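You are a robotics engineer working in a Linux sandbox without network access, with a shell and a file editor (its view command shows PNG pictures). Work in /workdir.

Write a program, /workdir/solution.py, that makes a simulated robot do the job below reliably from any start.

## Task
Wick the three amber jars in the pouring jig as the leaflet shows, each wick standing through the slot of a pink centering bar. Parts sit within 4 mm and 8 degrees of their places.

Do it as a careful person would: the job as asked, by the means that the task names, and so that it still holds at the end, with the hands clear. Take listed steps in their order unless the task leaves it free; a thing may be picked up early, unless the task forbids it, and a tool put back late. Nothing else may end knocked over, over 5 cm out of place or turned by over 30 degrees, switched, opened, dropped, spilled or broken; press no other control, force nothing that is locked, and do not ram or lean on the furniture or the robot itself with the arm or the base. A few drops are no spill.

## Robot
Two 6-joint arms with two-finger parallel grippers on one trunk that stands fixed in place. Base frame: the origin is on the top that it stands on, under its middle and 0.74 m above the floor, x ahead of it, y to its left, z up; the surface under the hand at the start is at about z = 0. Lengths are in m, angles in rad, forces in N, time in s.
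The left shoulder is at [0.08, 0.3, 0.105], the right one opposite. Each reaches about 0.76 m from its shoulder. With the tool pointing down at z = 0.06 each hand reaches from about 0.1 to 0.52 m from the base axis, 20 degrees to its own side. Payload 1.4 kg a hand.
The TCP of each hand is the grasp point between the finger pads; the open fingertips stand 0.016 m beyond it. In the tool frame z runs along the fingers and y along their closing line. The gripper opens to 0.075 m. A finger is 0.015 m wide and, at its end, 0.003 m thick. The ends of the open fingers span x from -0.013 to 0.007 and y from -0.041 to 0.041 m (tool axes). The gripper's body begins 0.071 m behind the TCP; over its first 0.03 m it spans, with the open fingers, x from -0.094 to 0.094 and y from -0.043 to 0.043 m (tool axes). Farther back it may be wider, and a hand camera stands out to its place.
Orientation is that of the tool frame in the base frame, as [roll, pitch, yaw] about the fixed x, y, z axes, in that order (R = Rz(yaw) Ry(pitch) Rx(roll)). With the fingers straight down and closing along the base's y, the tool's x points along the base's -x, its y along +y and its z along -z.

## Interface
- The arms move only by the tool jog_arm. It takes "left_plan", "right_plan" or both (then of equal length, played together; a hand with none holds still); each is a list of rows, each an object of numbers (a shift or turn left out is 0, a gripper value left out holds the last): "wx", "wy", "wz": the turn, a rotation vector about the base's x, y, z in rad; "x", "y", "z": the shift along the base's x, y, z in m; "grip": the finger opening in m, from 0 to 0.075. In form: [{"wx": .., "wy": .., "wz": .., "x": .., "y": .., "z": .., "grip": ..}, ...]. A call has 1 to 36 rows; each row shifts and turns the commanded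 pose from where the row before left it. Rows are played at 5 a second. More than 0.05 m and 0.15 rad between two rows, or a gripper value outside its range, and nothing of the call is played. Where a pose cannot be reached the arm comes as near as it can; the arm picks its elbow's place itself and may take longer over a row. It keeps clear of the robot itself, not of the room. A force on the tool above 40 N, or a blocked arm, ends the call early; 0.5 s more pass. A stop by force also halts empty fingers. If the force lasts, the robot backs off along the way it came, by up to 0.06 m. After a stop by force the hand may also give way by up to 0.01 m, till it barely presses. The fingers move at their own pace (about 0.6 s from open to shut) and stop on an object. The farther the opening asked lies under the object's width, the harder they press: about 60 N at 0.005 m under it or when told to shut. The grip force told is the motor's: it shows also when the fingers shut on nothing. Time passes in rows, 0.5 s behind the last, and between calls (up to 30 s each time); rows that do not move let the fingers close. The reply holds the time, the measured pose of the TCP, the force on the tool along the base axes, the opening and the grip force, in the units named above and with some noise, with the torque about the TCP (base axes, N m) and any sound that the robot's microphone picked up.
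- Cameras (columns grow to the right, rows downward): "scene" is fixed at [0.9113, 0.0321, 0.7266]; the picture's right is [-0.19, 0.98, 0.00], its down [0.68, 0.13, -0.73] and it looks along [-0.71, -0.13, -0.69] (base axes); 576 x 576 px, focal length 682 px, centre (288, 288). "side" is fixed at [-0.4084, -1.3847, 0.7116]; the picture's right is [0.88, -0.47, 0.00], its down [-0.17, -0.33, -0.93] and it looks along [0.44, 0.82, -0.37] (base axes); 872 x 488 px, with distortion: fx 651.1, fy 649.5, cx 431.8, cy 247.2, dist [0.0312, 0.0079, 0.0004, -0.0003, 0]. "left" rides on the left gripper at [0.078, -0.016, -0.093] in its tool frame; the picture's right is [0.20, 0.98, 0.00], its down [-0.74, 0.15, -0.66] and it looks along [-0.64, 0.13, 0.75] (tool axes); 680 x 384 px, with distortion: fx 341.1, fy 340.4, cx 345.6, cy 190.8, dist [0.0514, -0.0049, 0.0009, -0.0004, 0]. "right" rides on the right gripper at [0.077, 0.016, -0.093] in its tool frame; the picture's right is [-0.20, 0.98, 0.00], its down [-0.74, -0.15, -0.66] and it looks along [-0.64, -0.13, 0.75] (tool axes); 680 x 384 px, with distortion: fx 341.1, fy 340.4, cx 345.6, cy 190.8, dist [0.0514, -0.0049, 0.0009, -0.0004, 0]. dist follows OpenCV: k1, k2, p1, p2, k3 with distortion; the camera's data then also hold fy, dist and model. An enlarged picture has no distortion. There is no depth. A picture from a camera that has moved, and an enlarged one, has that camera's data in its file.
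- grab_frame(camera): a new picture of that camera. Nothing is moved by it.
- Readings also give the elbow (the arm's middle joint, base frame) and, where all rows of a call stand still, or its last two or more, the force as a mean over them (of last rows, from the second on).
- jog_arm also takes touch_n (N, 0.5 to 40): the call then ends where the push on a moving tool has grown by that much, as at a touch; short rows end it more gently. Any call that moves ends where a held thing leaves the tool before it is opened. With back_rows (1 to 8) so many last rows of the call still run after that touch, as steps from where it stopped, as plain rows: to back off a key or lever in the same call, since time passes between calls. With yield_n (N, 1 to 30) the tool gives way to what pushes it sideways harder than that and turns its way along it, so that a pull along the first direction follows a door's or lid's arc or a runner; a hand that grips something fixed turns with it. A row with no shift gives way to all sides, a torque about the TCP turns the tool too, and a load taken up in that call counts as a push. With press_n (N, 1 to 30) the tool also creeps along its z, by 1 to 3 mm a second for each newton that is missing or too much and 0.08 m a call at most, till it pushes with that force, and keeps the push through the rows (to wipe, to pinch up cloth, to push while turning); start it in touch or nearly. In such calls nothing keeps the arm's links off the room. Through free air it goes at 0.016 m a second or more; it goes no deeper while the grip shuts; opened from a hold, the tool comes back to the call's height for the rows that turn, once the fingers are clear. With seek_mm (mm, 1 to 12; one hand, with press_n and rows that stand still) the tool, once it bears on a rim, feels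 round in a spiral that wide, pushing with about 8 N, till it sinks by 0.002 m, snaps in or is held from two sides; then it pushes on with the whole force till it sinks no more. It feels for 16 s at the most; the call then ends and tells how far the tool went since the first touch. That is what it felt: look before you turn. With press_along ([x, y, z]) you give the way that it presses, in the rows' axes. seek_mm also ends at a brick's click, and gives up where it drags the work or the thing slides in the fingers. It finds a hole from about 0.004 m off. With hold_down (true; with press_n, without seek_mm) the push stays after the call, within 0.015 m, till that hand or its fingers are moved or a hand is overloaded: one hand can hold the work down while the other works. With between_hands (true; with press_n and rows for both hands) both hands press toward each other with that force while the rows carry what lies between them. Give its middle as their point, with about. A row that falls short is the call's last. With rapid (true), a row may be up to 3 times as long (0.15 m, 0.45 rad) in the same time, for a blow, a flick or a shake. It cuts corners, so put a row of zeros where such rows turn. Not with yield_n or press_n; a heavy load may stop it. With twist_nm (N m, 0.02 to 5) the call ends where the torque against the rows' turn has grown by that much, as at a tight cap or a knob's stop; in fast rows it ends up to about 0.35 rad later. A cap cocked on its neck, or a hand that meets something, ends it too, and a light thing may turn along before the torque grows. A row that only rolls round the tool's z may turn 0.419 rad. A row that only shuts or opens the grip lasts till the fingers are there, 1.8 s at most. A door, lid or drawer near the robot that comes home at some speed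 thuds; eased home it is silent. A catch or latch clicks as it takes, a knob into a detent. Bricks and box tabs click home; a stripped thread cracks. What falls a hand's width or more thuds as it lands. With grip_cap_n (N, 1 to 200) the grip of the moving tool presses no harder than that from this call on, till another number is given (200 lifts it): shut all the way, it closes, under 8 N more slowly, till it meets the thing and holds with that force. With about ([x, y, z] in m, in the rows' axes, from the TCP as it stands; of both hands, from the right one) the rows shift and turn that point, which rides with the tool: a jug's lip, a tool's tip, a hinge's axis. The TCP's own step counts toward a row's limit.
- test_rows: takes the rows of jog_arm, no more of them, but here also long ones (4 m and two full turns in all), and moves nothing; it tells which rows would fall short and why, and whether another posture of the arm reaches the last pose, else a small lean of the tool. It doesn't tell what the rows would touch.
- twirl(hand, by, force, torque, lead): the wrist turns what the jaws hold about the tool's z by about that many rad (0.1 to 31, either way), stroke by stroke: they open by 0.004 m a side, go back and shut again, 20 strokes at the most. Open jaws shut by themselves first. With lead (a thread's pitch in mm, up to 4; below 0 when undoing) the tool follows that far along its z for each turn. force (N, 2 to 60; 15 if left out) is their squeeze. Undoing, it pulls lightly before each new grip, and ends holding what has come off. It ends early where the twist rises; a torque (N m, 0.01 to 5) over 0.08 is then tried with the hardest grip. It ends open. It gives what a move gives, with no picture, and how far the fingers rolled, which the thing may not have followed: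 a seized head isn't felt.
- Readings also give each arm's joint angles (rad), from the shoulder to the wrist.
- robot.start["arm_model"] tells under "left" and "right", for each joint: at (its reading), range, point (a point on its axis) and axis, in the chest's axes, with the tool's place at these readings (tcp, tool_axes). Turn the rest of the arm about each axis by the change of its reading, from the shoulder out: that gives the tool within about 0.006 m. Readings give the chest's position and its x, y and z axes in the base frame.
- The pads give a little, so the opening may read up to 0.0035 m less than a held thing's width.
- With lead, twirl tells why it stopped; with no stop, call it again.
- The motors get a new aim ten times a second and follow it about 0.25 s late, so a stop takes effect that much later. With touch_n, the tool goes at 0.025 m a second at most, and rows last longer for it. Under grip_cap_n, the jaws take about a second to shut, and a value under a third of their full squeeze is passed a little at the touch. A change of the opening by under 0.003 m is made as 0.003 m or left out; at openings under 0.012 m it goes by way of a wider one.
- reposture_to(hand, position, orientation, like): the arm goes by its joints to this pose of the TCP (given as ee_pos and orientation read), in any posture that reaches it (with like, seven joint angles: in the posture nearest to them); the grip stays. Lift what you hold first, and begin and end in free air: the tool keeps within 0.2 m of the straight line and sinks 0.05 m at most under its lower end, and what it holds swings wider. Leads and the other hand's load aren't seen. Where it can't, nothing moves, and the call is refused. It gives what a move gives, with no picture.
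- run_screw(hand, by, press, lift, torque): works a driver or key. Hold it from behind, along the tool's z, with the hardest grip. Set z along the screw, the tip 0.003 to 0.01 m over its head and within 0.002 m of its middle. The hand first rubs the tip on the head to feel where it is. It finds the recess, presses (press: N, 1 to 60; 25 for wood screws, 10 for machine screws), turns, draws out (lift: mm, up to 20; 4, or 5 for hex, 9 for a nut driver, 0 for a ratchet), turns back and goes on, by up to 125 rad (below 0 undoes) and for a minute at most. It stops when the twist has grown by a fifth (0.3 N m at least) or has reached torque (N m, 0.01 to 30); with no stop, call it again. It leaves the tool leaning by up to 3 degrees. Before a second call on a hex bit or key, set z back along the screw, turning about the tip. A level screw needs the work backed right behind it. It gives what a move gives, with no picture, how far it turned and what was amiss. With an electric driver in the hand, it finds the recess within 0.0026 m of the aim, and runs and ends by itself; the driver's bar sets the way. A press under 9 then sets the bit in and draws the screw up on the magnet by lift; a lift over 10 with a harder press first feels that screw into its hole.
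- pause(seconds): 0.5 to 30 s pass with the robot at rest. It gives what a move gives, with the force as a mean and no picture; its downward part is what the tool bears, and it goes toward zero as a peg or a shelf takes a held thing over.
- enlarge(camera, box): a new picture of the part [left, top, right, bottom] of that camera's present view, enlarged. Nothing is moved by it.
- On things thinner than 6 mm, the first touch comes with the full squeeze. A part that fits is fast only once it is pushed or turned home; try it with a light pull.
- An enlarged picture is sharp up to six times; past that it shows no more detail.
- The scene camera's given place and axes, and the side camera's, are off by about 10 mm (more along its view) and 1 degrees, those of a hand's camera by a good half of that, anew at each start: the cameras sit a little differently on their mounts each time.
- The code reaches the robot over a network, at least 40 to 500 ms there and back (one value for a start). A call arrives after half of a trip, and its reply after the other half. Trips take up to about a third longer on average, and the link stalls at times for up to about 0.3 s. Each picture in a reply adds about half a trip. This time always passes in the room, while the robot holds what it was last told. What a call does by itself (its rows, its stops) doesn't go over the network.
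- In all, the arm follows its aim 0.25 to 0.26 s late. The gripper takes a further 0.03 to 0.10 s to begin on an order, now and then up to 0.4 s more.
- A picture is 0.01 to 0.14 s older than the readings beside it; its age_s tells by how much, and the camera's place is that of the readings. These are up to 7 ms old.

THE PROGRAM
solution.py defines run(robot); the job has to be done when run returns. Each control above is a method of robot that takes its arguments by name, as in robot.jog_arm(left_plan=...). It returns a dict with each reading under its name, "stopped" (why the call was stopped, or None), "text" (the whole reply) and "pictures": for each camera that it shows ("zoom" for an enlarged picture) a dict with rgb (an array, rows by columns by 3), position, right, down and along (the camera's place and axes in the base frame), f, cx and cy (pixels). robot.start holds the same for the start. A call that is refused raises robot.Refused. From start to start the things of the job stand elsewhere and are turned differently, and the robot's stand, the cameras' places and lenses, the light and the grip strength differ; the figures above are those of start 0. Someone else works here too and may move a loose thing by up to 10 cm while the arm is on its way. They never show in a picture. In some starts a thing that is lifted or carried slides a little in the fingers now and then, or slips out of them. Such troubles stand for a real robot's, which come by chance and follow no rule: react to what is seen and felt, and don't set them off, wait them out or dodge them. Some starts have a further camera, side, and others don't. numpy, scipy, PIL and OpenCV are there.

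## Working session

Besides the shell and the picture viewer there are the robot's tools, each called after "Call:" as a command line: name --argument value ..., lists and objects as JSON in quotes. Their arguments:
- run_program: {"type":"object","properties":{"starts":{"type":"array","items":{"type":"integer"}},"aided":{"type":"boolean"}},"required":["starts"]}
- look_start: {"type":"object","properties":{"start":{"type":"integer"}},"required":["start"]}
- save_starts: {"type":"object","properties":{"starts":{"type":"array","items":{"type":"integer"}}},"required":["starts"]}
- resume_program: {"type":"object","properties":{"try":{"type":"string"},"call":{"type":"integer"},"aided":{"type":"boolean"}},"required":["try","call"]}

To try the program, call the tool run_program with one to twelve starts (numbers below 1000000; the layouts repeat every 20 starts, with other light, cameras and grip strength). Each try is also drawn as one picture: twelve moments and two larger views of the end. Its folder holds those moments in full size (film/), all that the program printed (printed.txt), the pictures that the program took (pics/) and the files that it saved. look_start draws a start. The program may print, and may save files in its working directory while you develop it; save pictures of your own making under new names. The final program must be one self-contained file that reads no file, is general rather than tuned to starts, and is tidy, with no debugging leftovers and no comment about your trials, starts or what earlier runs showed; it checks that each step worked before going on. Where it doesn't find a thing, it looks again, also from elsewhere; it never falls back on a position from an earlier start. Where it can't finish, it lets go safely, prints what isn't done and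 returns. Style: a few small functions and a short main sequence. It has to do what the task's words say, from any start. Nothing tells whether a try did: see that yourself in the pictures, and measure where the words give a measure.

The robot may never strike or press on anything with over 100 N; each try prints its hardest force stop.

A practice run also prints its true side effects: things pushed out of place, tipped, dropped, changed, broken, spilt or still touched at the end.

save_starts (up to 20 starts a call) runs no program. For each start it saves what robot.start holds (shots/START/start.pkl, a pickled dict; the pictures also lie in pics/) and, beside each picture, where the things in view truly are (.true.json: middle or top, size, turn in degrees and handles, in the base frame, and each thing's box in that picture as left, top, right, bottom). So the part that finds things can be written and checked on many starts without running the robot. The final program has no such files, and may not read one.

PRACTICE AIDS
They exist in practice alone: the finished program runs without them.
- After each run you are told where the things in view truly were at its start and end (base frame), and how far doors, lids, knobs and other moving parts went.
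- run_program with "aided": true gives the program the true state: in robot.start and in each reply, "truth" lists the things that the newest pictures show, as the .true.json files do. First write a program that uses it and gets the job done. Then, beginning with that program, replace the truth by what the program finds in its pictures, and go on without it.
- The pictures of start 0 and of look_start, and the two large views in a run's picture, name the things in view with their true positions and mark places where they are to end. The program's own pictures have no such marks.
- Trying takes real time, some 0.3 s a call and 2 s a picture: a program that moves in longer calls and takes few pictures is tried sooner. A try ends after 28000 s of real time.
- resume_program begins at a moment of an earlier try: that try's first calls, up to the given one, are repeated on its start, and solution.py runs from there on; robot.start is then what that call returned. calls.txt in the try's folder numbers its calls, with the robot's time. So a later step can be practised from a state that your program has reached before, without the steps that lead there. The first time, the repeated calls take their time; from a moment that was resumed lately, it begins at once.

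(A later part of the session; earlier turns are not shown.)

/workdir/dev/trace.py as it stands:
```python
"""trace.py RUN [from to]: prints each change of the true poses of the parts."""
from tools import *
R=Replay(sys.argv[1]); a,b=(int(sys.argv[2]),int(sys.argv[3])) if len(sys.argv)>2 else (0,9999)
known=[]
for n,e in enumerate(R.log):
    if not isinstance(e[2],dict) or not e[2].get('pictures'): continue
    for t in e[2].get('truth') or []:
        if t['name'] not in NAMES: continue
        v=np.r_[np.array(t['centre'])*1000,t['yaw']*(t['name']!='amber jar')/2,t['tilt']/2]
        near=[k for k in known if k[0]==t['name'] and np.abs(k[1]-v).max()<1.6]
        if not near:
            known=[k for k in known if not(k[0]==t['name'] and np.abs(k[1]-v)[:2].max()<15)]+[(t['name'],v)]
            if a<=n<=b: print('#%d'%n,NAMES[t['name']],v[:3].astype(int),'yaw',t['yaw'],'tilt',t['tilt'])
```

```bash
cd /workdir/dev; export OMP_NUM_THREADS=1; python3 trace.py 022_start92 | grep -E "wick|bar" | tail -32; grep -n -E "PLAN|wick" ../runs/022_start92/dbg.txt | cut -c1-400 | sed 's/look hand \[[^]]*\]//; s/| jar [^|]*|[^|]*//' | sed -n 5,50p; python3 snap.py 022_start83 177 182
```

```text
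#3 wick [395  65  58] yaw -82.0 tilt 0
#3 bar [ 255 -237    8] yaw -179.0 tilt 0
#3 wick [395   5  58] yaw -100.0 tilt 0
#3 bar [ 340 -237   15] yaw -60.0 tilt 18
#3 wick [395 -55  58] yaw -87.0 tilt 0
#3 bar [ 435 -200   20] yaw 39.0 tilt 0
#217 wick [281 121 136] yaw -90.0 tilt 1
#226 wick [281 117 134] yaw -90.0 tilt 0
#250 wick [281 117  69] yaw -90.0 tilt 0
#275 wick [279 -59 138] yaw -90.0 tilt 1
#280 wick [280 -58 134] yaw -90.0 tilt 0
#304 wick [281 -56  69] yaw -90.0 tilt 0
#329 wick [278  30 138] yaw -91.0 tilt 1
#335 wick [280  29 134] yaw -91.0 tilt 0
#359 wick [281  28  69] yaw -91.0 tilt 0
#385 bar [280  28 141] yaw 90.0 tilt 0
#394 bar [281  29 134] yaw 90.0 tilt 0
#420 wick [281  30  69] yaw -90.0 tilt 1
#420 bar [281  29  81] yaw 90.0 tilt 0
#446 bar [284 118 136] yaw 89.0 tilt 3
#455 bar [280 116 130] yaw 90.0 tilt 1
#482 wick [280 120  69] yaw -89.0 tilt 0
#482 bar [281 118 134] yaw 90.0 tilt 1
#491 bar [280 121 133] yaw 90.0 tilt 1
#519 wick [279 118  69] yaw -82.0 tilt 0
#519 bar [280 117  81] yaw 92.0 tilt 0
#544 bar [281 -58 133] yaw -91.0 tilt 9
#553 bar [281 -56 133] yaw -90.0 tilt 4
#580 bar [280 -59  81] yaw -90.0 tilt 0
#580 wick [281 -58  69] yaw -90.0 tilt 0
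63:#150 PLAN left jar [485. 142.  43.] -> [292. -56.  48.]  g1 cost 1.1
80:#197 PLAN left wick [408.  66.  58.] -> [293. 120.  69.]  g1 cost 1.1
83:#201    | wick 0.89 err(0.1 -0.0 0.0 y0 t0/0 z58) d[-0.2 0.2 0.1|0.0 -0.0 5.2]
85:#206    | wick 0.89 err(0.1 0.3 0.1 y0 t0/0 z58) d[0.3 -0.1 0.1|-0.0 0.0 0.0]
89:#218    | wick 0.67 err(-0.3 -0.4 0.2 y0 t0/1 z136) held[-0.4 0.0 -0.6|0.0 -0.5 -0.1] 
91:#226    | wick 0.65 err(-0.6 0.3 -0.1 y-0 t0/0 z134) held[-0.5 0.0 -0.9|0.0 -0.3 -0.1] 
94:#250    | wick 0.54 err(-0.3 0.3 0.2 y-0 t0/0 z69) d[0.9 0.3 0.2|0.0 0.1 -0.1]
97:#256 PLAN right wick [407. -54.  58.] -> [292. -56.  69.]  g1 cost 1.4
100:#260    | wick 0.88 err(-0.0 -0.3 0.0 y-1 t0/0 z58) d[-0.3 0.2 0.0|-0.1 -0.0 -3.2]
102:#264    | wick 0.91 err(-0.0 -0.5 -0.0 y-0 t0/0 z58) d[-0.2 0.0 -0.0|-0.1 -0.2 0.7]
106:#276    | wick 0.84 err(-0.5 0.4 0.6 y0 t1/1 z137) held[-0.3 0.2 -0.9|-0.0 0.1 -0.2] 
108:#280    | wick 0.83 err(-0.0 -0.0 0.2 y0 t0/0 z134) held[-0.2 0.3 -1.4|-0.0 0.1 -0.4] 
111:#304    | wick 0.75 err(-0.1 -0.7 -0.2 y1 t0/0 z69) d[-1.3 0.3 -0.5|0.0 -0.3 0.7]
114:#310 PLAN left wick [408.   6.  57.] -> [293.  32.  69.]  g2 cost 1.6
117:#314    | wick 0.89 err(0.3 -0.2 0.3 y1 t0/0 z58) d[-0.4 0.1 0.9|0.1 -0.0 5.2]
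119:#318    | wick 0.90 err(0.3 -0.2 0.3 y1 t0/0 z58) d[-0.1 -0.0 -0.0|0.1 -0.0 0.0]
123:#330    | wick 0.69 err(0.0 0.3 -0.4 y1 t0/1 z138) held[-0.3 0.0 -0.3|-0.2 -0.3 -0.7] 
125:#335    | wick 0.69 err(-0.4 0.6 0.1 y1 t0/0 z134) held[-0.1 0.0 -0.7|-0.2 -0.3 -0.9] 
128:#359    | wick 0.64 err(-0.0 -0.0 0.1 y0 t0/0 z69) d[0.5 0.9 -0.2|-0.1 -0.3 -0.7]
131:#366 PLAN right bar [ 447. -200.   19.] -> [293.  32.  81.]  g4 cost 3.1
140:#386    | bar 0.74 err(-0.3 0.1 -0.0 y-0 t0/0 z141) held[-0.1 0.2 -2.2|-0.4 -0.1 0.2] | wick 0.68 err(0.4 0.0 -0.3 y1 t1/0 z69) d[-0.1 0.4 -0.3|0.6 -0.3 1.1]
142:#394    | bar 0.75 err(-0.4 -0.0 -0.4 y-0 t0/0 z134) held[-0.2 0.2 -2.2|-0.3 -0.1 0.1] | wick 0.65 err(0.3 0.1 -0.3 y1 t1/0 z69) d[-0.0 -0.1 -0.1|0.5 -0.1 -0.4]
153:#426 PLAN right bar [ 352. -236.   14.] -> [293. 120.  81.]  g6 cost 3.2
162:#447    | bar 0.74 err(-0.3 0.3 0.8 y0 t2/3 z136) held[-1.3 0.1 -3.1|-0.6 -3.0 0.2] | wick 0.62 err(-0.2 -0.6 -0.4 y-7 t0/0 z69) d[0.9 0.1 -0.6|0.4 0.0 -7.1] 
164:#455    | bar 0.74 err(-0.3 -0.5 0.6 y-0 t1/1 z130) held[-1.2 0.1 -3.2|-0.6 -2.9 0.3] | wick 0.62 err(-0.4 -0.8 -0.6 y-6 t0/0 z69) d[0.2 -0.1 -0.2|0.4 0.1 1.3] 
172:#483    | bar 0.74 err(-0.5 0.1 0.0 y-0 t1/0 z134) held[-1.2 0.1 -3.3|-0.6 -2.9 0.3] | wick 0.63 err(-0.3 -0.7 -0.5 y-8 t0/0 z69) d[-3.0 -1.2 0.1|0.4 -0.0 -1.3] 
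174:#491    | bar 0.74 err(-0.7 -0.5 -0.3 y0 t0/1 z133) held[-1.2 0.1 -3.3|-0.7 -3.0 0.3] | wick 0.63 err(-0.3 -0.6 -0.5 y-8 t0/0 z69) d[-0.1 -0.0 0.0|0.5 0.0 0.1] 
185:#525 PLAN right bar [ 266. -235.    8.] -> [292. -56.  81.]  g5 cost 7.3
194:#545    | bar 0.52 err(-1.0 -0.2 0.3 y0 t6/9 z133) held[-0.1 1.2 2.0|5.9 -0.1 -0.5] | wick 0.75 err(-0.2 -0.3 -0.2 y3 t0/0 z69) d[-0.3 -0.0 0.0|-0.0 0.1 2.1]
196:#553    | bar 0.64 err(-0.3 0.5 -0.3 y-0 t3/4 z133) held[-0.2 1.6 2.4|8.8 -0.2 -1.0] | wick 0.74 err(-0.1 -0.2 -0.3 y3 t0/0 z69) d[-0.1 0.1 -0.1|0.1 0.2 0.3]
207:#586    | wick 0.77 err(0.1 -0.3 -0.0 y-1 t0/0 z69) d[1.8 -0.4 0.5|0.2 0.2 13.3] | bar 0.76 err(-0.4 0.1 0.1 y0 t0/0 z81) d[-0.0 0.0 -0.2|0.1 -0.0 0.1] 
208:#589    | wick 0.85 err(-0.2 0.1 -0.2 y0 t0/0 z69) d[-2.0 -0.5 0.2|0.1 -0.3 0.4] | bar 0.72 err(-0.6 0.2 -0.0 y0 t0/0 z81) d[-0.1 -0.0 -0.1|0.1 0.1 0.0]
209:#592    | wick 0.84 err(-0.3 -0.4 -0.2 y1 t0/0 z69) d[2.1 -0.3 0.1|0.1 -0.2 -1.4] | bar 0.73 err(-0.2 0.3 -0.1 y0 t0/0 z81) d[0.1 0.1 -0.3|-0.1 0.1 -0.0]
#177   look hand [0.1 0.1 -0.3|0.0 0.1 -0.0] | jar 0.35 err(-0.2 0.7 0.5 t1/0 z42) d[1.8 2.8 0.9|0.6 0.4 0.0]
#182   look hand [0.0 -0.2 0.0|-0.0 0.0 0.0] | jar 0.30 err(0.3 0.4 1.1 t1/0 z42) d[0.2 -0.5 0.6|1.0 0.5 0.0]
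```

View /workdir/view/a.png

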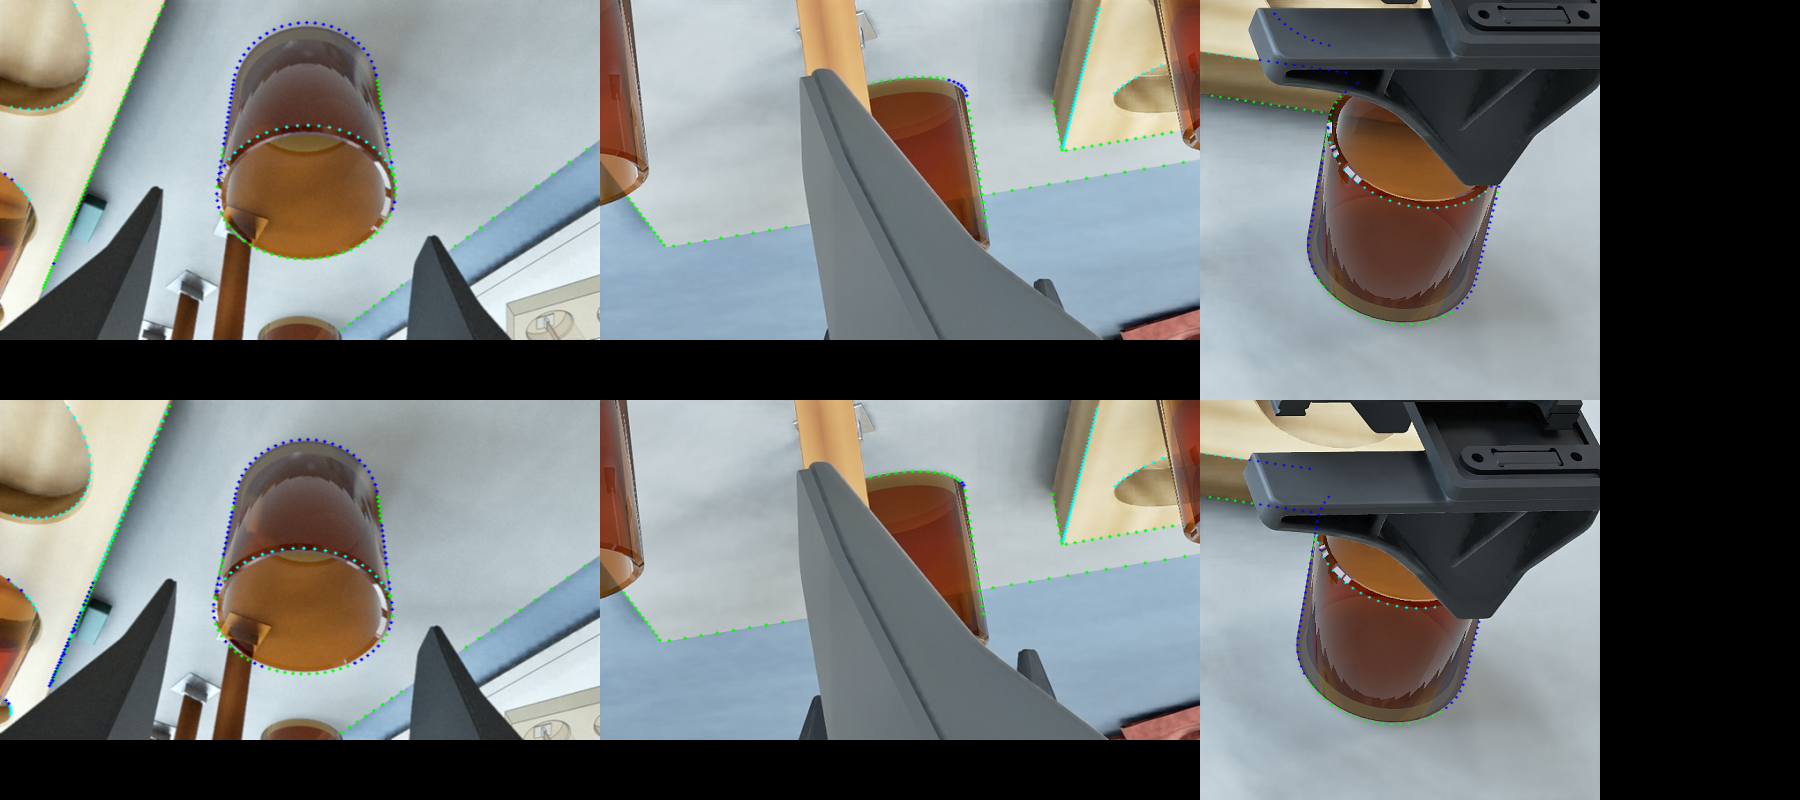

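```bash
cd /workdir; cat build.sh; wc -l src/*.py; cat src/a_geometry.py src/b_shapes.py
```

```text
#!/bin/bash
# build.sh [extra files]: solution.py = src/* + extras
cd /workdir; cat src/*.py "$@" > solution.py; python3 -c "import ast;ast.parse(open('solution.py').read())"; wc -l solution.py
   61 src/a_geometry.py
   96 src/b_shapes.py
  270 src/c_vision.py
   90 src/d_chain.py
  193 src/e_arm.py
  110 src/f_kinds.py
  145 src/g_finding.py
  243 src/h_cell.py
  124 src/i_planning.py
  130 src/j_handling.py
   92 src/k_main.py
 1554 total
import itertools
from collections import defaultdict, namedtuple

import cv2
import numpy as np
from numpy.linalg import inv, norm
from scipy.spatial import ConvexHull
from scipy.spatial.transform import Rotation

MM, DEG = 0.001, np.pi / 180
X, Y, Z = np.eye(3)


# ---------------------------------------------------------------- poses

def rot(vector):
    return cv2.Rodrigues(np.array(vector, float))[0]


def rotvec(R):
    return Rotation.from_matrix(R[:3, :3]).as_rotvec()


def pose(place=(0, 0, 0), R=np.eye(3)):
    T = np.eye(4)
    T[:3, :3], T[:3, 3] = R, place
    return T


def from_twist(twist):
    return pose(twist[:3], rot(twist[3:]))


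def to_twist(T):
    return np.r_[T[:3, 3], rotvec(T)]


def apply(T, points):
    return np.asarray(points) @ T[:3, :3].T + T[:3, 3]


def shifted(T, shift):
    return pose(T[:3, 3] + shift, T[:3, :3])


def unit(v):
    return v / (norm(v, axis=-1, keepdims=True) + 1e-12)


def spread(mm, degrees):
    """Covariance of a twist from its standard deviations."""
    return np.diag(np.r_[np.ones(3) * mm * MM, np.ones(3) * degrees * DEG] ** 2)


def reframed(cov, T):
    """The covariance of a twist about the frame T, as seen from the frame that T is given in."""
    R = T[:3, :3]
    slopes = np.block([[R, np.cross(T[:3, 3], R.T).T], [0 * R, R]])
    return slopes @ cov @ slopes.T


# ---------------------------------------------------------------- shapes (mm)

SHARP, ROUND, HOLE, PLAIN = range(4)


class Shape:
    """Convex solids of one colour, with points along their edges.

    An edge row holds: point, tangent, the normals of its two faces, kind.
    The last `plain` solids have no colour to go by; glass shows its colour only `rim` inside its outline.
    """

    def __init__(self, colour, solids, spacing=2.0, holes=(), plain=0, rim=0):
        self.colour, self.rim = colour, rim * MM
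        self.corners = [np.array(solid, float) * MM for solid in solids]
        self.planes, rows = [], list(holes)
        for index, corners in enumerate(self.corners):
            hull = ConvexHull(corners)
            self.planes.append(np.unique(hull.equations.round(6), axis=0))
            for i, k in itertools.product(range(len(hull.simplices)), range(3)):
                j = hull.neighbors[i, k]
                n1, n2 = hull.equations[[i, j], :3]
                if i < j and n1 @ n2 < 1 - 1e-6:
                    a, b = corners[np.delete(hull.simplices[i], k)] / MM
                    kind = PLAIN if index >= len(solids) - plain else ROUND if n1 @ n2 > 0.9 else SHARP
                    rows += edge(a, b, n1, n2, kind, spacing)
        self.edges = np.array(rows)
        self.cloud = np.unique(np.vstack([*self.corners, self.edges[::len(rows) // 120 + 1, :3]]), axis=0)
        self.middle = (self.cloud.min(0) + self.cloud.max(0)) / 2
        self.radius = norm(self.cloud - self.middle, axis=1).max()

    def distance(self, points):
        """A lower bound of each point's distance from the shape; below 0 inside it."""
        return np.min([(points @ planes[:, :3].T + planes[:, 3]).max(-1) for planes in self.planes], 0)


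def edge(a, b, n1, n2, kind, spacing):
    a, b = np.array(a, float), np.array(b, float)
    count = max(1, round(norm(b - a) / spacing))
    return [np.r_[(a + (b - a) * (i + 0.5) / count) * MM, unit(b - a), n1, n2, kind] for i in range(count)]


def box(xs, ys, zs):
    return list(itertools.product(xs, ys, zs))


def ring(radius, z, count=60):
    return [(radius * np.cos(a), radius * np.sin(a), z) for a in np.arange(count) * 2 * np.pi / count]


def mouth(x, radius, z, chamfer):
    """The edges of a round, chamfered hole in a top face."""
    rows = []
    for out in np.array(ring(1, 0)):
        along, slope = np.cross(Z, out), unit(Z - out)
        rows.append(np.r_[(x * X + radius * out + (z - chamfer) * Z) * MM, along, slope, -out, HOLE])
        rows.append(np.r_[(x * X + (radius + chamfer) * out + z * Z) * MM, along, Z, slope, ROUND])
    return rows


def slot(half_x, half_y, z):
    """The edges of an oblong hole in a face that looks along the sign of z."""
    corners = [np.array([sx * half_x, sy * half_y, z]) for sx, sy in ((1, 1), (-1, 1), (-1, -1), (1, -1))]
    return [row for a, b in zip(corners, corners[1:] + corners[:1])
            for row in edge(a, b, np.sign(z) * Z, -unit((a + b) * (X + Y)), HOLE, 1.0)]


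POCKETS, BOARD_TOP, JIG_TOP = (-88, 0, 88), 0.012, 0.034
JIG = Shape('wood', [box((-135, 135), (-42, 42), (0, 22))], 3.0,
            [row for x in POCKETS for row in mouth(x, 28.7, 22, 1.6)])
BOARD = Shape('grey', [box((-250, 250), (-65, 215), (-12, 0))], 8.0)
JAR = Shape('amber', [ring(28, -30) + ring(28, 30)], 3.0, rim=3.5)
WICK = Shape('wick', [box((-0.9, 0.9), (-6.35, 6.35), (-39, 46)), box((-11, 11), (-11, 11), (-46, -45))], 1.5, plain=1)
BOSS = [(x, np.clip(y, -12, 12), z) for x, y, z in ring(24.4, -3) + ring(24, -8) if abs(y) < 12.5]
BAR = Shape('pink', [box((-38, 38), (-12, 12), (-3, 8)), BOSS], 2.0, slot(1.8, 7.4, 8) + slot(3.7, 9.4, -8))


def finger(side):
    levels = [(13.3, 6.6, -5.3, 0, 2.8), (-13.4, 6.7, -28.1, 0.75, 7.5), (-55, 7, -66.3, 3.5, 24.7), (-78, 8, -86, 3, 26)]
    cuts = [box((near, far), (side * inner, side * outer), (z,)) for z, near, far, inner, outer in levels]
    shape = Shape('black', [a + b for a, b in zip(cuts, cuts[1:])], 1.5)
    height, steep, kind = shape.edges[:, 2], np.abs(shape.edges[:, 5]) > 0.3, shape.edges[:, 12]
    shape.edges = shape.edges[(steep | (height > 0.012)) & (height > -0.05) & (kind == SHARP)]
    return shape


FINGERS = {side: finger(side) for side in (1, -1)}
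PALM = Shape('black', [box((-96, 12), (-48, 48), (-104, -69)), box((-76, -10), (-33, 33), (-200, -102)),
                       box((-120, -76), (-33, 33), (-200, -135))], 10)
CAMERA = Shape('black', [box((-18, 18), (-17, 17), (-30, 4)), box((-12, 12), (0, 95), (-30, -8))], 6)
LINK = Shape('white', [box((-35, 35), (-40, 40), (-35, 290))], 15)
SHOULDER = Shape('black', [ring(42, 0, 12) + ring(42, 135, 12)], 15)
TRUNK = Shape('black', [ring(55, 0, 12) + ring(55, 90, 12), box((-25, 25), (-25, 25), (90, 700))], 20)
LEAFLET = Shape('white', [box((-260, 260), (238, 450), (-12,)) + box((-260, 260), (365, 390), (255,))], 20)
```

```bash
cd /workdir; cat src/c_vision.py src/d_chain.py
```

```text
# ---------------------------------------------------------------- vision

class Body:
    """Something with a pose. With a covariance the pose may be fitted; with a parent it rides on that."""

    def __init__(self, T, shape=None, cov=None, parent=None):
        self.shape, self.parent = shape, parent
        self.expect(T, cov)

    def expect(self, T, cov):
        self.local, self.prior, self.cov, self.doubt = T, T, cov, cov

    @property
    def T(self):
        return self.local if self.parent is None else self.parent.T @ self.local

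    def surprise(self):
        """The squared distance from the prior, in standard deviations."""
        off = to_twist(inv(self.prior) @ self.local)
        return off @ inv(self.cov) @ off

    def chain(self):
        return [self] + (self.parent.chain() if self.parent else [])


def ramp(value, low, high):
    return np.clip((value - low) / (high - low), 0, 1)


def colour_map(rgb, colour):
    """How well each pixel fits a named colour, from 0 to 1. Glare turns wood yellow and pink violet; that is undone."""
    hue, sat, value = cv2.split(cv2.cvtColor(rgb, cv2.COLOR_RGB2HSV))
    hue = (hue + 90) % 360 - 90
    hue -= ramp(value, 0.92, 0.98) * ramp(sat, 0.6, 0.45) * 0.7 * np.clip(hue - np.clip(hue, -40, 36), -22, 26)
    sat = sat * value / (value + 0.03)
    if colour == 'pink':
        return ramp(hue, -65, -50) * ramp(hue, 0, -8) * ramp(sat, 0.15, 0.3)
    if colour == 'amber':
        return ramp(hue, -15, -5) * ramp(hue, 37, 29) * ramp(sat, 0.3, 0.6)
    if colour == 'wick':
        return ramp(hue, 3, 12) * ramp(hue, 38, 31) * ramp(sat, 0.3, 0.55)
    if colour == 'wood':
        return ramp(hue, 22, 30) * ramp(hue, 55, 47) * ramp(sat, 0.03, 0.35) ** 0.6
    if colour == 'black':
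        return ramp(value, 0.6, 0.2) * ramp(sat * value, 0.15, 0.08)
    return ramp(sat, 0.3, 0.12) * ramp(value, 0.1, 0.25)


class View(Body):
    """A picture without distortion, with the pose of its camera and what may block its sight."""

    def __init__(self, picture, T, parent, blockers=()):
        super().__init__(T, parent=parent)
        self.focal = np.array([picture['f'], picture.get('fy', picture['f'])])
        self.centre = np.array([picture['cx'], picture['cy']]) - 0.5
        self.image = np.ascontiguousarray(picture['rgb'], np.uint8)
        if 'dist' in picture:
            K = np.array([[self.focal[0], 0, self.centre[0]], [0, self.focal[1], self.centre[1]], [0, 0, 1]])
            self.image = cv2.undistort(self.image, K, np.array(picture['dist'], float))
        self.border = np.array([20, 10] if 'dist' in picture else [0, 0])
        self.size, self.blockers, self.white = np.array(self.image.shape[1::-1]), list(blockers), 255

    def project(self, points):
        local = apply(inv(self.T), points)
        depth = np.maximum(local[..., 2], 1e-3)
        return local[..., :2] / depth[..., None] * self.focal + self.centre, depth

    def inside(self, pixels, margin=5):
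        return np.all((pixels > self.border + margin) & (pixels < self.size - 1 - self.border - margin), axis=-1)

    def sees(self, points, others, but=None):
        """Which points lie in the picture with nothing known before them."""
        pixels, depth = self.project(points)
        eye, seen = self.T[:3, 3], self.inside(pixels) & (depth > 0.02)
        rays, distance = unit(points - eye), norm(points - eye, axis=1)
        for body in [*self.blockers, *others]:
            if body is not but:
                seen[seen] = first_hit(eye, rays[seen], body, MM) > distance[seen] - 0.002
        return seen

    def patch(self, pixels, margin):
        """The part of the picture round the pixels, and where they lie in it."""
        low = np.clip(pixels.reshape(-1, 2).min(0) - margin, 0, self.size - 2).astype(int)
        high = np.clip(pixels.reshape(-1, 2).max(0) + margin, low + 2, self.size).astype(int)
        rgb = np.minimum(self.image[low[1]:high[1], low[0]:high[0]] / np.float32(self.white), 1)
        return cv2.GaussianBlur(rgb, (0, 0), 0.6), pixels - low

    def sample(self, colour, pixels, blur):
        """Red, green, blue and the fit to the colour at an array of pixels."""
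        rgb, pixels = self.patch(pixels, 3 * blur + 4)
        layer = np.dstack([np.sqrt(rgb + 0.02), colour_map(rgb, colour)])
        layer = cv2.GaussianBlur(layer, (2 * round(2.5 * blur) + 1,) * 2, blur) if blur > 0.7 else layer
        table = pixels.reshape(-1, *pixels.shape[-2:]).astype(np.float32)
        return cv2.remap(layer, table, None, cv2.INTER_LINEAR, borderMode=cv2.BORDER_REPLICATE).reshape(*pixels.shape[:-1], 4)


def first_hit(origin, rays, body, grow=0.0):
    """How far each ray runs before it enters the body."""
    back = inv(body.T)
    origin, rays = apply(back, origin), rays @ back[:3, :3].T
    nearest = np.full(len(rays), np.inf)
    offset = body.shape.middle - origin
    close = np.flatnonzero(offset @ offset - np.maximum(rays @ offset, 0) ** 2 < (body.shape.radius + 2 * grow) ** 2)
    for planes in body.shape.planes if len(close) else []:
        rate = rays[close] @ planes[:, :3].T
        run = (grow - planes[:, :3] @ origin - planes[:, 3]) / np.where(np.abs(rate) < 1e-9, 1e-9, rate)
        enter, leave = np.where(rate < 0, run, 0).max(1), np.where(rate >= 0, run, np.inf).min(1)
        nearest[close] = np.minimum(nearest[close], np.where(enter < leave, enter, np.inf))
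    return nearest


class Contour:
    """The edges of a thing that a view should show, and the colour steps found near them."""

    def __init__(self, view, thing, others):
        self.view, self.thing = view, thing
        rows, T, eye = thing.shape.edges, thing.T, view.T[:3, 3]
        points, kind = apply(T, rows[:, :3]), rows[:, 12]
        tangent, n1, n2 = (rows[:, i:i + 3] @ T[:3, :3].T for i in (3, 6, 9))
        rays = unit(points - eye)
        front1, front2 = np.sum(n1 * rays, 1) < 0, np.sum(n2 * rays, 1) < 0
        pixels, depth = view.project(points)
        keep = np.where(kind == ROUND, front1 != front2, np.where(kind == HOLE, front1, front1 | front2))
        keep = np.flatnonzero(keep & view.inside(pixels) & (depth > 0.02) & (norm(np.cross(tangent, rays), axis=1) > 0.2))
        distance = norm(points - eye, axis=1)
        keep = keep[first_hit(eye, rays[keep], thing) > distance[keep] - 0.004]
        self.possible = len(keep)
        keep = keep[view.sees(points[keep], others, thing)]
        out = unit(np.cross(tangent[keep], rays[keep]))
        out *= np.sign(np.sum(out * (n1 + n2)[keep], 1))[:, None]
        self.local, self.pixels = rows[keep, :3], pixels[keep]
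        self.scale = view.focal[0] / depth[keep]
        along = view.project(points[keep] + 1e-4 * tangent[keep])[0] - self.pixels
        self.normal = unit(along[:, ::-1] * (1, -1))
        self.normal *= np.sign(np.sum(self.normal * (view.project(points[keep] + 1e-4 * out)[0] - self.pixels), 1))[:, None]
        self.inset = thing.shape.rim * self.scale[:, None] * self.normal
        beside = unit(points[keep] + 0.5 * MM * out - eye)
        self.hole, self.plain = kind[keep] == HOLE, kind[keep] == PLAIN
        self.outline = np.isinf(first_hit(eye, beside, thing)) & ~self.plain

    def scan(self, span):
        """Finds the colour steps within span (m) of each edge point, and weighs them."""
        self.span = np.maximum(span * self.scale, 2.5)
        step = self.span / 12
        offsets = step[:, None] * np.arange(-18, 19)
        across = self.pixels[:, None] + offsets[..., None] * self.normal[:, None]
        along = self.normal[:, None, ::-1] * (1, -1) * np.maximum(step, 1.2)[:, None, None]
        lines = np.array([across - along, across, across + along, across - self.inset[:, None]])
        samples = self.view.sample(self.thing.shape.colour, lines, np.median(step))
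        profile = samples[:3].mean(0)
        slope = (profile[:, 4:, :3] - profile[:, :-4, :3])[:, 3:-3]
        light = slope.mean(2)
        strength = np.sqrt(light ** 2 + 3 * np.sum((slope - light[..., None]) ** 2, 2))
        before, here, after = strength[:, :-2], strength[:, 1:-1], strength[:, 2:]
        peak = (here >= before) & (here > after)
        self.found = offsets[:, 6:-6] + step[:, None] * peak * (after - before) / (4 * here - 2 * before - 2 * after + 1e-9)
        inner, outer = np.maximum(profile, samples[3])[:, :-12, 3], profile[:, 12:, 3]
        fits = np.where(self.outline[:, None], 0.15 + 0.35 * inner + 0.5 * np.clip(inner - outer, 0, 1), 0.1 + 0.4 * inner)
        fits = np.where(self.hole[:, None], 0.1 + 0.7 * (light[:, 1:-1] < 0), fits)
        fits[self.plain] = 0.4
        self.weight = peak * fits * here ** 2 / (here ** 2 + 0.04 ** 2) * np.sqrt(here / (here.max(1, keepdims=True) + 1e-9))

    def match(self, width):
        """Per edge point: the miss in pixels, its trust, and how the miss grows as the point moves."""
        points = apply(self.thing.T, self.local)
        pixels, depth = self.view.project(points)
        misses = self.found - np.sum((pixels - self.pixels) * self.normal, 1)[:, None]
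        likely = self.weight * np.exp(-0.5 * (misses / (width * self.span[:, None])) ** 2)
        rows, best = np.arange(len(points)), likely.argmax(1)
        gain = self.normal * self.view.focal
        gain = np.c_[gain, -np.sum(gain * (pixels - self.view.centre) / self.view.focal, 1)] / depth[:, None]
        return misses[rows, best], likely[rows, best], points, gain @ self.view.T[:3, :3].T


def contours(pairs, others):
    return [c for c in (Contour(view, thing, others) for view, thing in pairs) if len(c.local) > 3]


def refine(bodies, pairs, others, spans):
    """Moves the bodies till the edges of each (view, thing) pair lie on those in the picture."""
    size = 6 * len(bodies)
    for span in spans:
        seen = contours(pairs, others)
        for contour in seen:
            contour.scan(span * MM)
        for width in (0.6, 0.45, 0.33, 0.25):
            stiffness, pull = np.zeros((size, size)), np.zeros(size)
            for contour in seen:
                miss, trust, points, gain = contour.match(width)
                J = np.zeros((len(miss), size))
                for i, body in enumerate(bodies):
                    sign = (body in contour.thing.chain()) - (body in contour.view.chain())
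                    R, origin = body.T[:3, :3], body.T[:3, 3]
                    J[:, 6 * i:6 * i + 6] = sign * np.c_[gain @ R, np.cross(points - origin, gain) @ R]
                noise = 1.0 + (0.3 * MM * contour.scale) ** 2 + (0.2 * contour.span) ** 2
                weight = trust / (trust + 0.15) / noise
                stiffness += J.T @ (J * weight[:, None])
                pull += J.T @ (miss * weight)
            for i, body in enumerate(bodies):
                part, hold = slice(6 * i, 6 * i + 6), inv(body.cov)
                stiffness[part, part] += hold
                pull[part] -= hold @ to_twist(inv(body.prior) @ body.local)
            for body, twist in zip(bodies, np.linalg.solve(stiffness, pull).reshape(-1, 6)):
                body.local = body.local @ from_twist(twist)
    for i, body in enumerate(bodies):
        body.doubt = inv(stiffness)[6 * i:6 * i + 6, 6 * i:6 * i + 6]


def search(body, pairs, others, spans, tries=600):
    """Draws poses of one body about its prior and homes in on the one whose outlines part the colours best."""
    rng, cov = np.random.default_rng(0), body.cov
    for span in spans:
        twists = rng.multivariate_normal(np.zeros(6), cov, tries, method='cholesky')
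        twists[0] = 0
        turns = Rotation.from_rotvec(twists[:, 3:]).as_matrix()
        off = twists + to_twist(inv(body.prior) @ body.local)
        scores, count = np.zeros(tries), 1
        for c in contours(pairs, others):
            pick = np.flatnonzero(c.outline)[::max(1, c.outline.sum() // 120)]
            if not len(pick):
                continue
            points = apply(inv(body.T) @ c.thing.T, c.local[pick])
            if body in c.thing.chain():
                points = points @ turns.transpose(0, 2, 1) + twists[:, None, :3]
            else:
                points = (points - twists[:, None, :3]) @ turns
            pixels = c.view.project(apply(body.T, points))[0]
            reach = max(span * MM * np.median(c.scale), 1.5)
            sides = np.array([pixels - c.inset[pick] / 2 + k * reach * c.normal[pick] for k in (-1, 1)])
            inner, outer = c.view.sample(c.thing.shape.colour, sides, 0.6 * reach)[..., 3]
            scores += np.sum((inner - outer) * c.view.inside(pixels, 0), 1)
            count += len(pick)
        scores = scores / count - 0.004 * np.sum(off @ inv(body.cov) * off, 1)
        best = twists[np.argsort(-scores)[:tries // 25]]
        body.local = body.local @ from_twist(best[:5].mean(0))
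        cov = np.cov(best.T) + 0.15 * cov


def seek(body, pairs, others, span, tries=1000):
    """Like search, but by the colour steps within span (mm) of all edges; colour alone misleads on glass."""
    rng, cov, tables, slopes = np.random.default_rng(0), body.cov, [], []
    for contour in contours(pairs, others):
        contour.scan(span * MM)
        _, _, points, gain = contour.match(1)
        R, origin = body.T[:3, :3], body.T[:3, 3]
        slopes.append(np.c_[gain @ R, np.cross(points - origin, gain) @ R] * 12 / contour.span[:, None])
        tables.append(np.max(contour.weight[:, None] * np.exp(-0.5 * (np.arange(-16, 17)[:, None] - (
            contour.found * 12 / contour.span[:, None])[:, None]) ** 2), 2))
    if tables:
        table, slope, best = np.vstack(tables), np.vstack(slopes), np.zeros((1, 6))
        for _ in range(5):
            twists = best[rng.integers(len(best), size=tries)] + rng.multivariate_normal(np.zeros(6), cov, tries, method='cholesky')
            off = twists + to_twist(inv(body.prior) @ body.local)
            scores = table[np.arange(len(table)), np.clip(twists @ slope.T + 16.5, 0, 32).astype(int)].mean(1)
            best, cov = twists[np.argsort(0.003 * np.sum(off @ inv(body.cov) * off, 1) - scores)[:tries // 40]], cov / 5
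        body.local = body.local @ from_twist(best[0])


def agreement(pairs, others, span=2, outlines=True):
    """How well the pictures bear out the holes and outlines (0 to 1), and the share of the edges that is in sight."""
    trusts, shown, possible = [np.zeros(1 if outlines else 6)], 0, 1
    for view, thing in pairs:
        c = Contour(view, thing, others)
        shown, possible = shown + len(c.local), possible + c.possible
        if len(c.local) > 3:
            c.scan(span * MM)
            trusts.append(c.match(0.3)[1][c.outline & outlines | c.hole])
    return np.concatenate(trusts).mean(), shown / possible


# ---------------------------------------------------------------- kinematics

JOINTS = [0, 1, 3, 4, 5, 6]
ERROR_SIZES = np.r_[[2.5 * DEG] * 6,                          # joint zeros
                    0.02, 0.02, 0.008, [1 * DEG] * 3,         # the arm's foot
                    [0.7 * DEG] * 6,                          # sag per N m
                    [0.7 * MM] * 3, [0.2 * DEG] * 3,          # the tool
                    [0.5 * MM] * 3, [0.12 * DEG] * 3]         # the rest, which holds near one posture only


def tool_down(heading, pitch=0.0):
    """Fingers down, the camera looking along the heading, the tips swung ahead by the pitch."""
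    return rot(heading * Z) @ rot(-pitch * Y) @ np.diag([-1.0, 1, -1])


class Chain:
    """An arm's kinematics, with errors (joint zeros, base, tool, sag) that are learnt from its camera."""

    def __init__(self, start, side):
        model, chest = start['arm_model'][side], np.array(start['chest position'])
        self.at, self.limits = np.array(model['at'])[JOINTS], np.array(model['range'])[JOINTS]
        self.points, self.axes = np.array(model['point'])[JOINTS] + chest, unit(np.array(model['axis'])[JOINTS])
        self.tool = pose(model['tcp'] + chest, Rotation.from_matrix(np.array(model['tool_axes']).T).as_matrix())
        self.errors, self.cov = np.zeros(30), np.diag(ERROR_SIZES ** 2)

    def frames(self, q, base=np.eye(4)):
        """Tool poses, joint points and joint axes for rows of joint angles."""
        T, points, axes = np.tile(base, (len(q), 1, 1)), [], []
        for angle, point, axis in zip((q - self.at).T, self.points, self.axes):
            points.append(T[:, :3, :3] @ point + T[:, :3, 3])
            axes.append(T[:, :3, :3] @ axis)
            step = np.tile(np.eye(4), (len(q), 1, 1))
            step[:, :3, :3] = Rotation.from_rotvec(np.outer(angle, axis)).as_matrix()
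            step[:, :3, 3] = point - step[:, :3, :3] @ point
            T = T @ step
        return T @ self.tool, np.stack(points, 1), np.stack(axes, 1)

    def true_frames(self, q, errors=None):
        zeros, base, sag, tool, rest = (self.errors if errors is None else errors).reshape(5, 6)
        T, points, axes = self.frames(q + zeros)
        lever = (T @ [-0.03, 0, -0.12, 1])[:, None, :3] - points
        load = np.sum(np.cross(lever, -12 * Z) * axes, -1)
        foot = pose(self.points[0])
        T, points, axes = self.frames(q + zeros + sag * load, foot @ from_twist(base) @ inv(foot))
        return T @ from_twist(tool + rest), points, axes

    def solve(self, poses, frames=None, near=None):
        """Joint angles for tool poses, and how far they stay from their limits (below 0: out of reach)."""
        poses, frames = np.reshape(poses, (-1, 4, 4)), frames or self.true_frames
        wrist = (poses @ [-0.04, 0, -0.17, 1])[:, :2] - self.points[0, :2]
        bearing = np.arctan2(wrist[:, 1], wrist[:, 0])
        roll = (np.arctan2(-poses[:, 0, 1], poses[:, 1, 1]) - bearing + np.pi) % (2 * np.pi) - np.pi
        q = np.tile(self.at if near is None else near, (len(poses), 1))
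        if near is None:
            q[:, 0], q[:, 5] = bearing * self.axes[0, 2], roll * np.sign(self.axes[5, 2])
        for _ in range(25):
            T, points, axes = frames(q)
            turn = Rotation.from_matrix(poses[:, :3, :3] @ T[:, :3, :3].transpose(0, 2, 1)).as_rotvec()
            miss = np.c_[poses[:, :3, 3] - T[:, :3, 3], 0.3 * turn]
            if np.abs(miss).max() < 1e-5:
                break
            J = np.concatenate([np.cross(axes, T[:, None, :3, 3] - points), 0.3 * axes], -1)
            step = np.linalg.solve(J @ J.transpose(0, 2, 1) + 1e-5 * np.eye(6), J @ miss[..., None])[..., 0]
            q = q + step * 0.5 / np.maximum(np.abs(step).max(1, keepdims=True), 0.5)
        margin = np.minimum(q - self.limits[:, 0], self.limits[:, 1] - q).min(1)
        return q, np.where(np.abs(miss).max(1) < 2e-4, margin, -1)

    def predict(self, q):
        """The true tool pose, its covariance, and its slopes by the errors."""
        T = self.true_frames(q[None])[0][0]
        slopes = np.transpose([to_twist(inv(T) @ self.true_frames(q[None], self.errors + step)[0][0]) / 1e-4
                               for step in 1e-4 * np.eye(30)])
        return T, slopes @ self.cov @ slopes.T + spread(0.15, 0.04), slopes

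    def learn(self, q, hand):
        """Kalman step from a hand that was fitted to pictures with predict() as its prior."""
        T, cov, slopes = self.predict(q)
        gain = self.cov @ slopes.T @ inv(cov)
        change = gain @ to_twist(inv(T) @ hand.T)
        self.cov = self.cov - gain @ (cov - hand.doubt) @ gain.T
        self.cov += np.diag((0.002 * ERROR_SIZES) ** 2) + np.diag((0.03 * change) ** 2)
        self.errors = self.errors + change

    def forget(self, turned):
        """Lets the posture-bound errors fade as the joints turn."""
        keep = np.r_[np.ones(24), np.full(6, np.exp(-turned / 0.6))]
        self.errors = self.errors * keep
        self.cov = self.cov * np.outer(keep, keep) + np.diag((1 - keep ** 2) * ERROR_SIZES ** 2)
```

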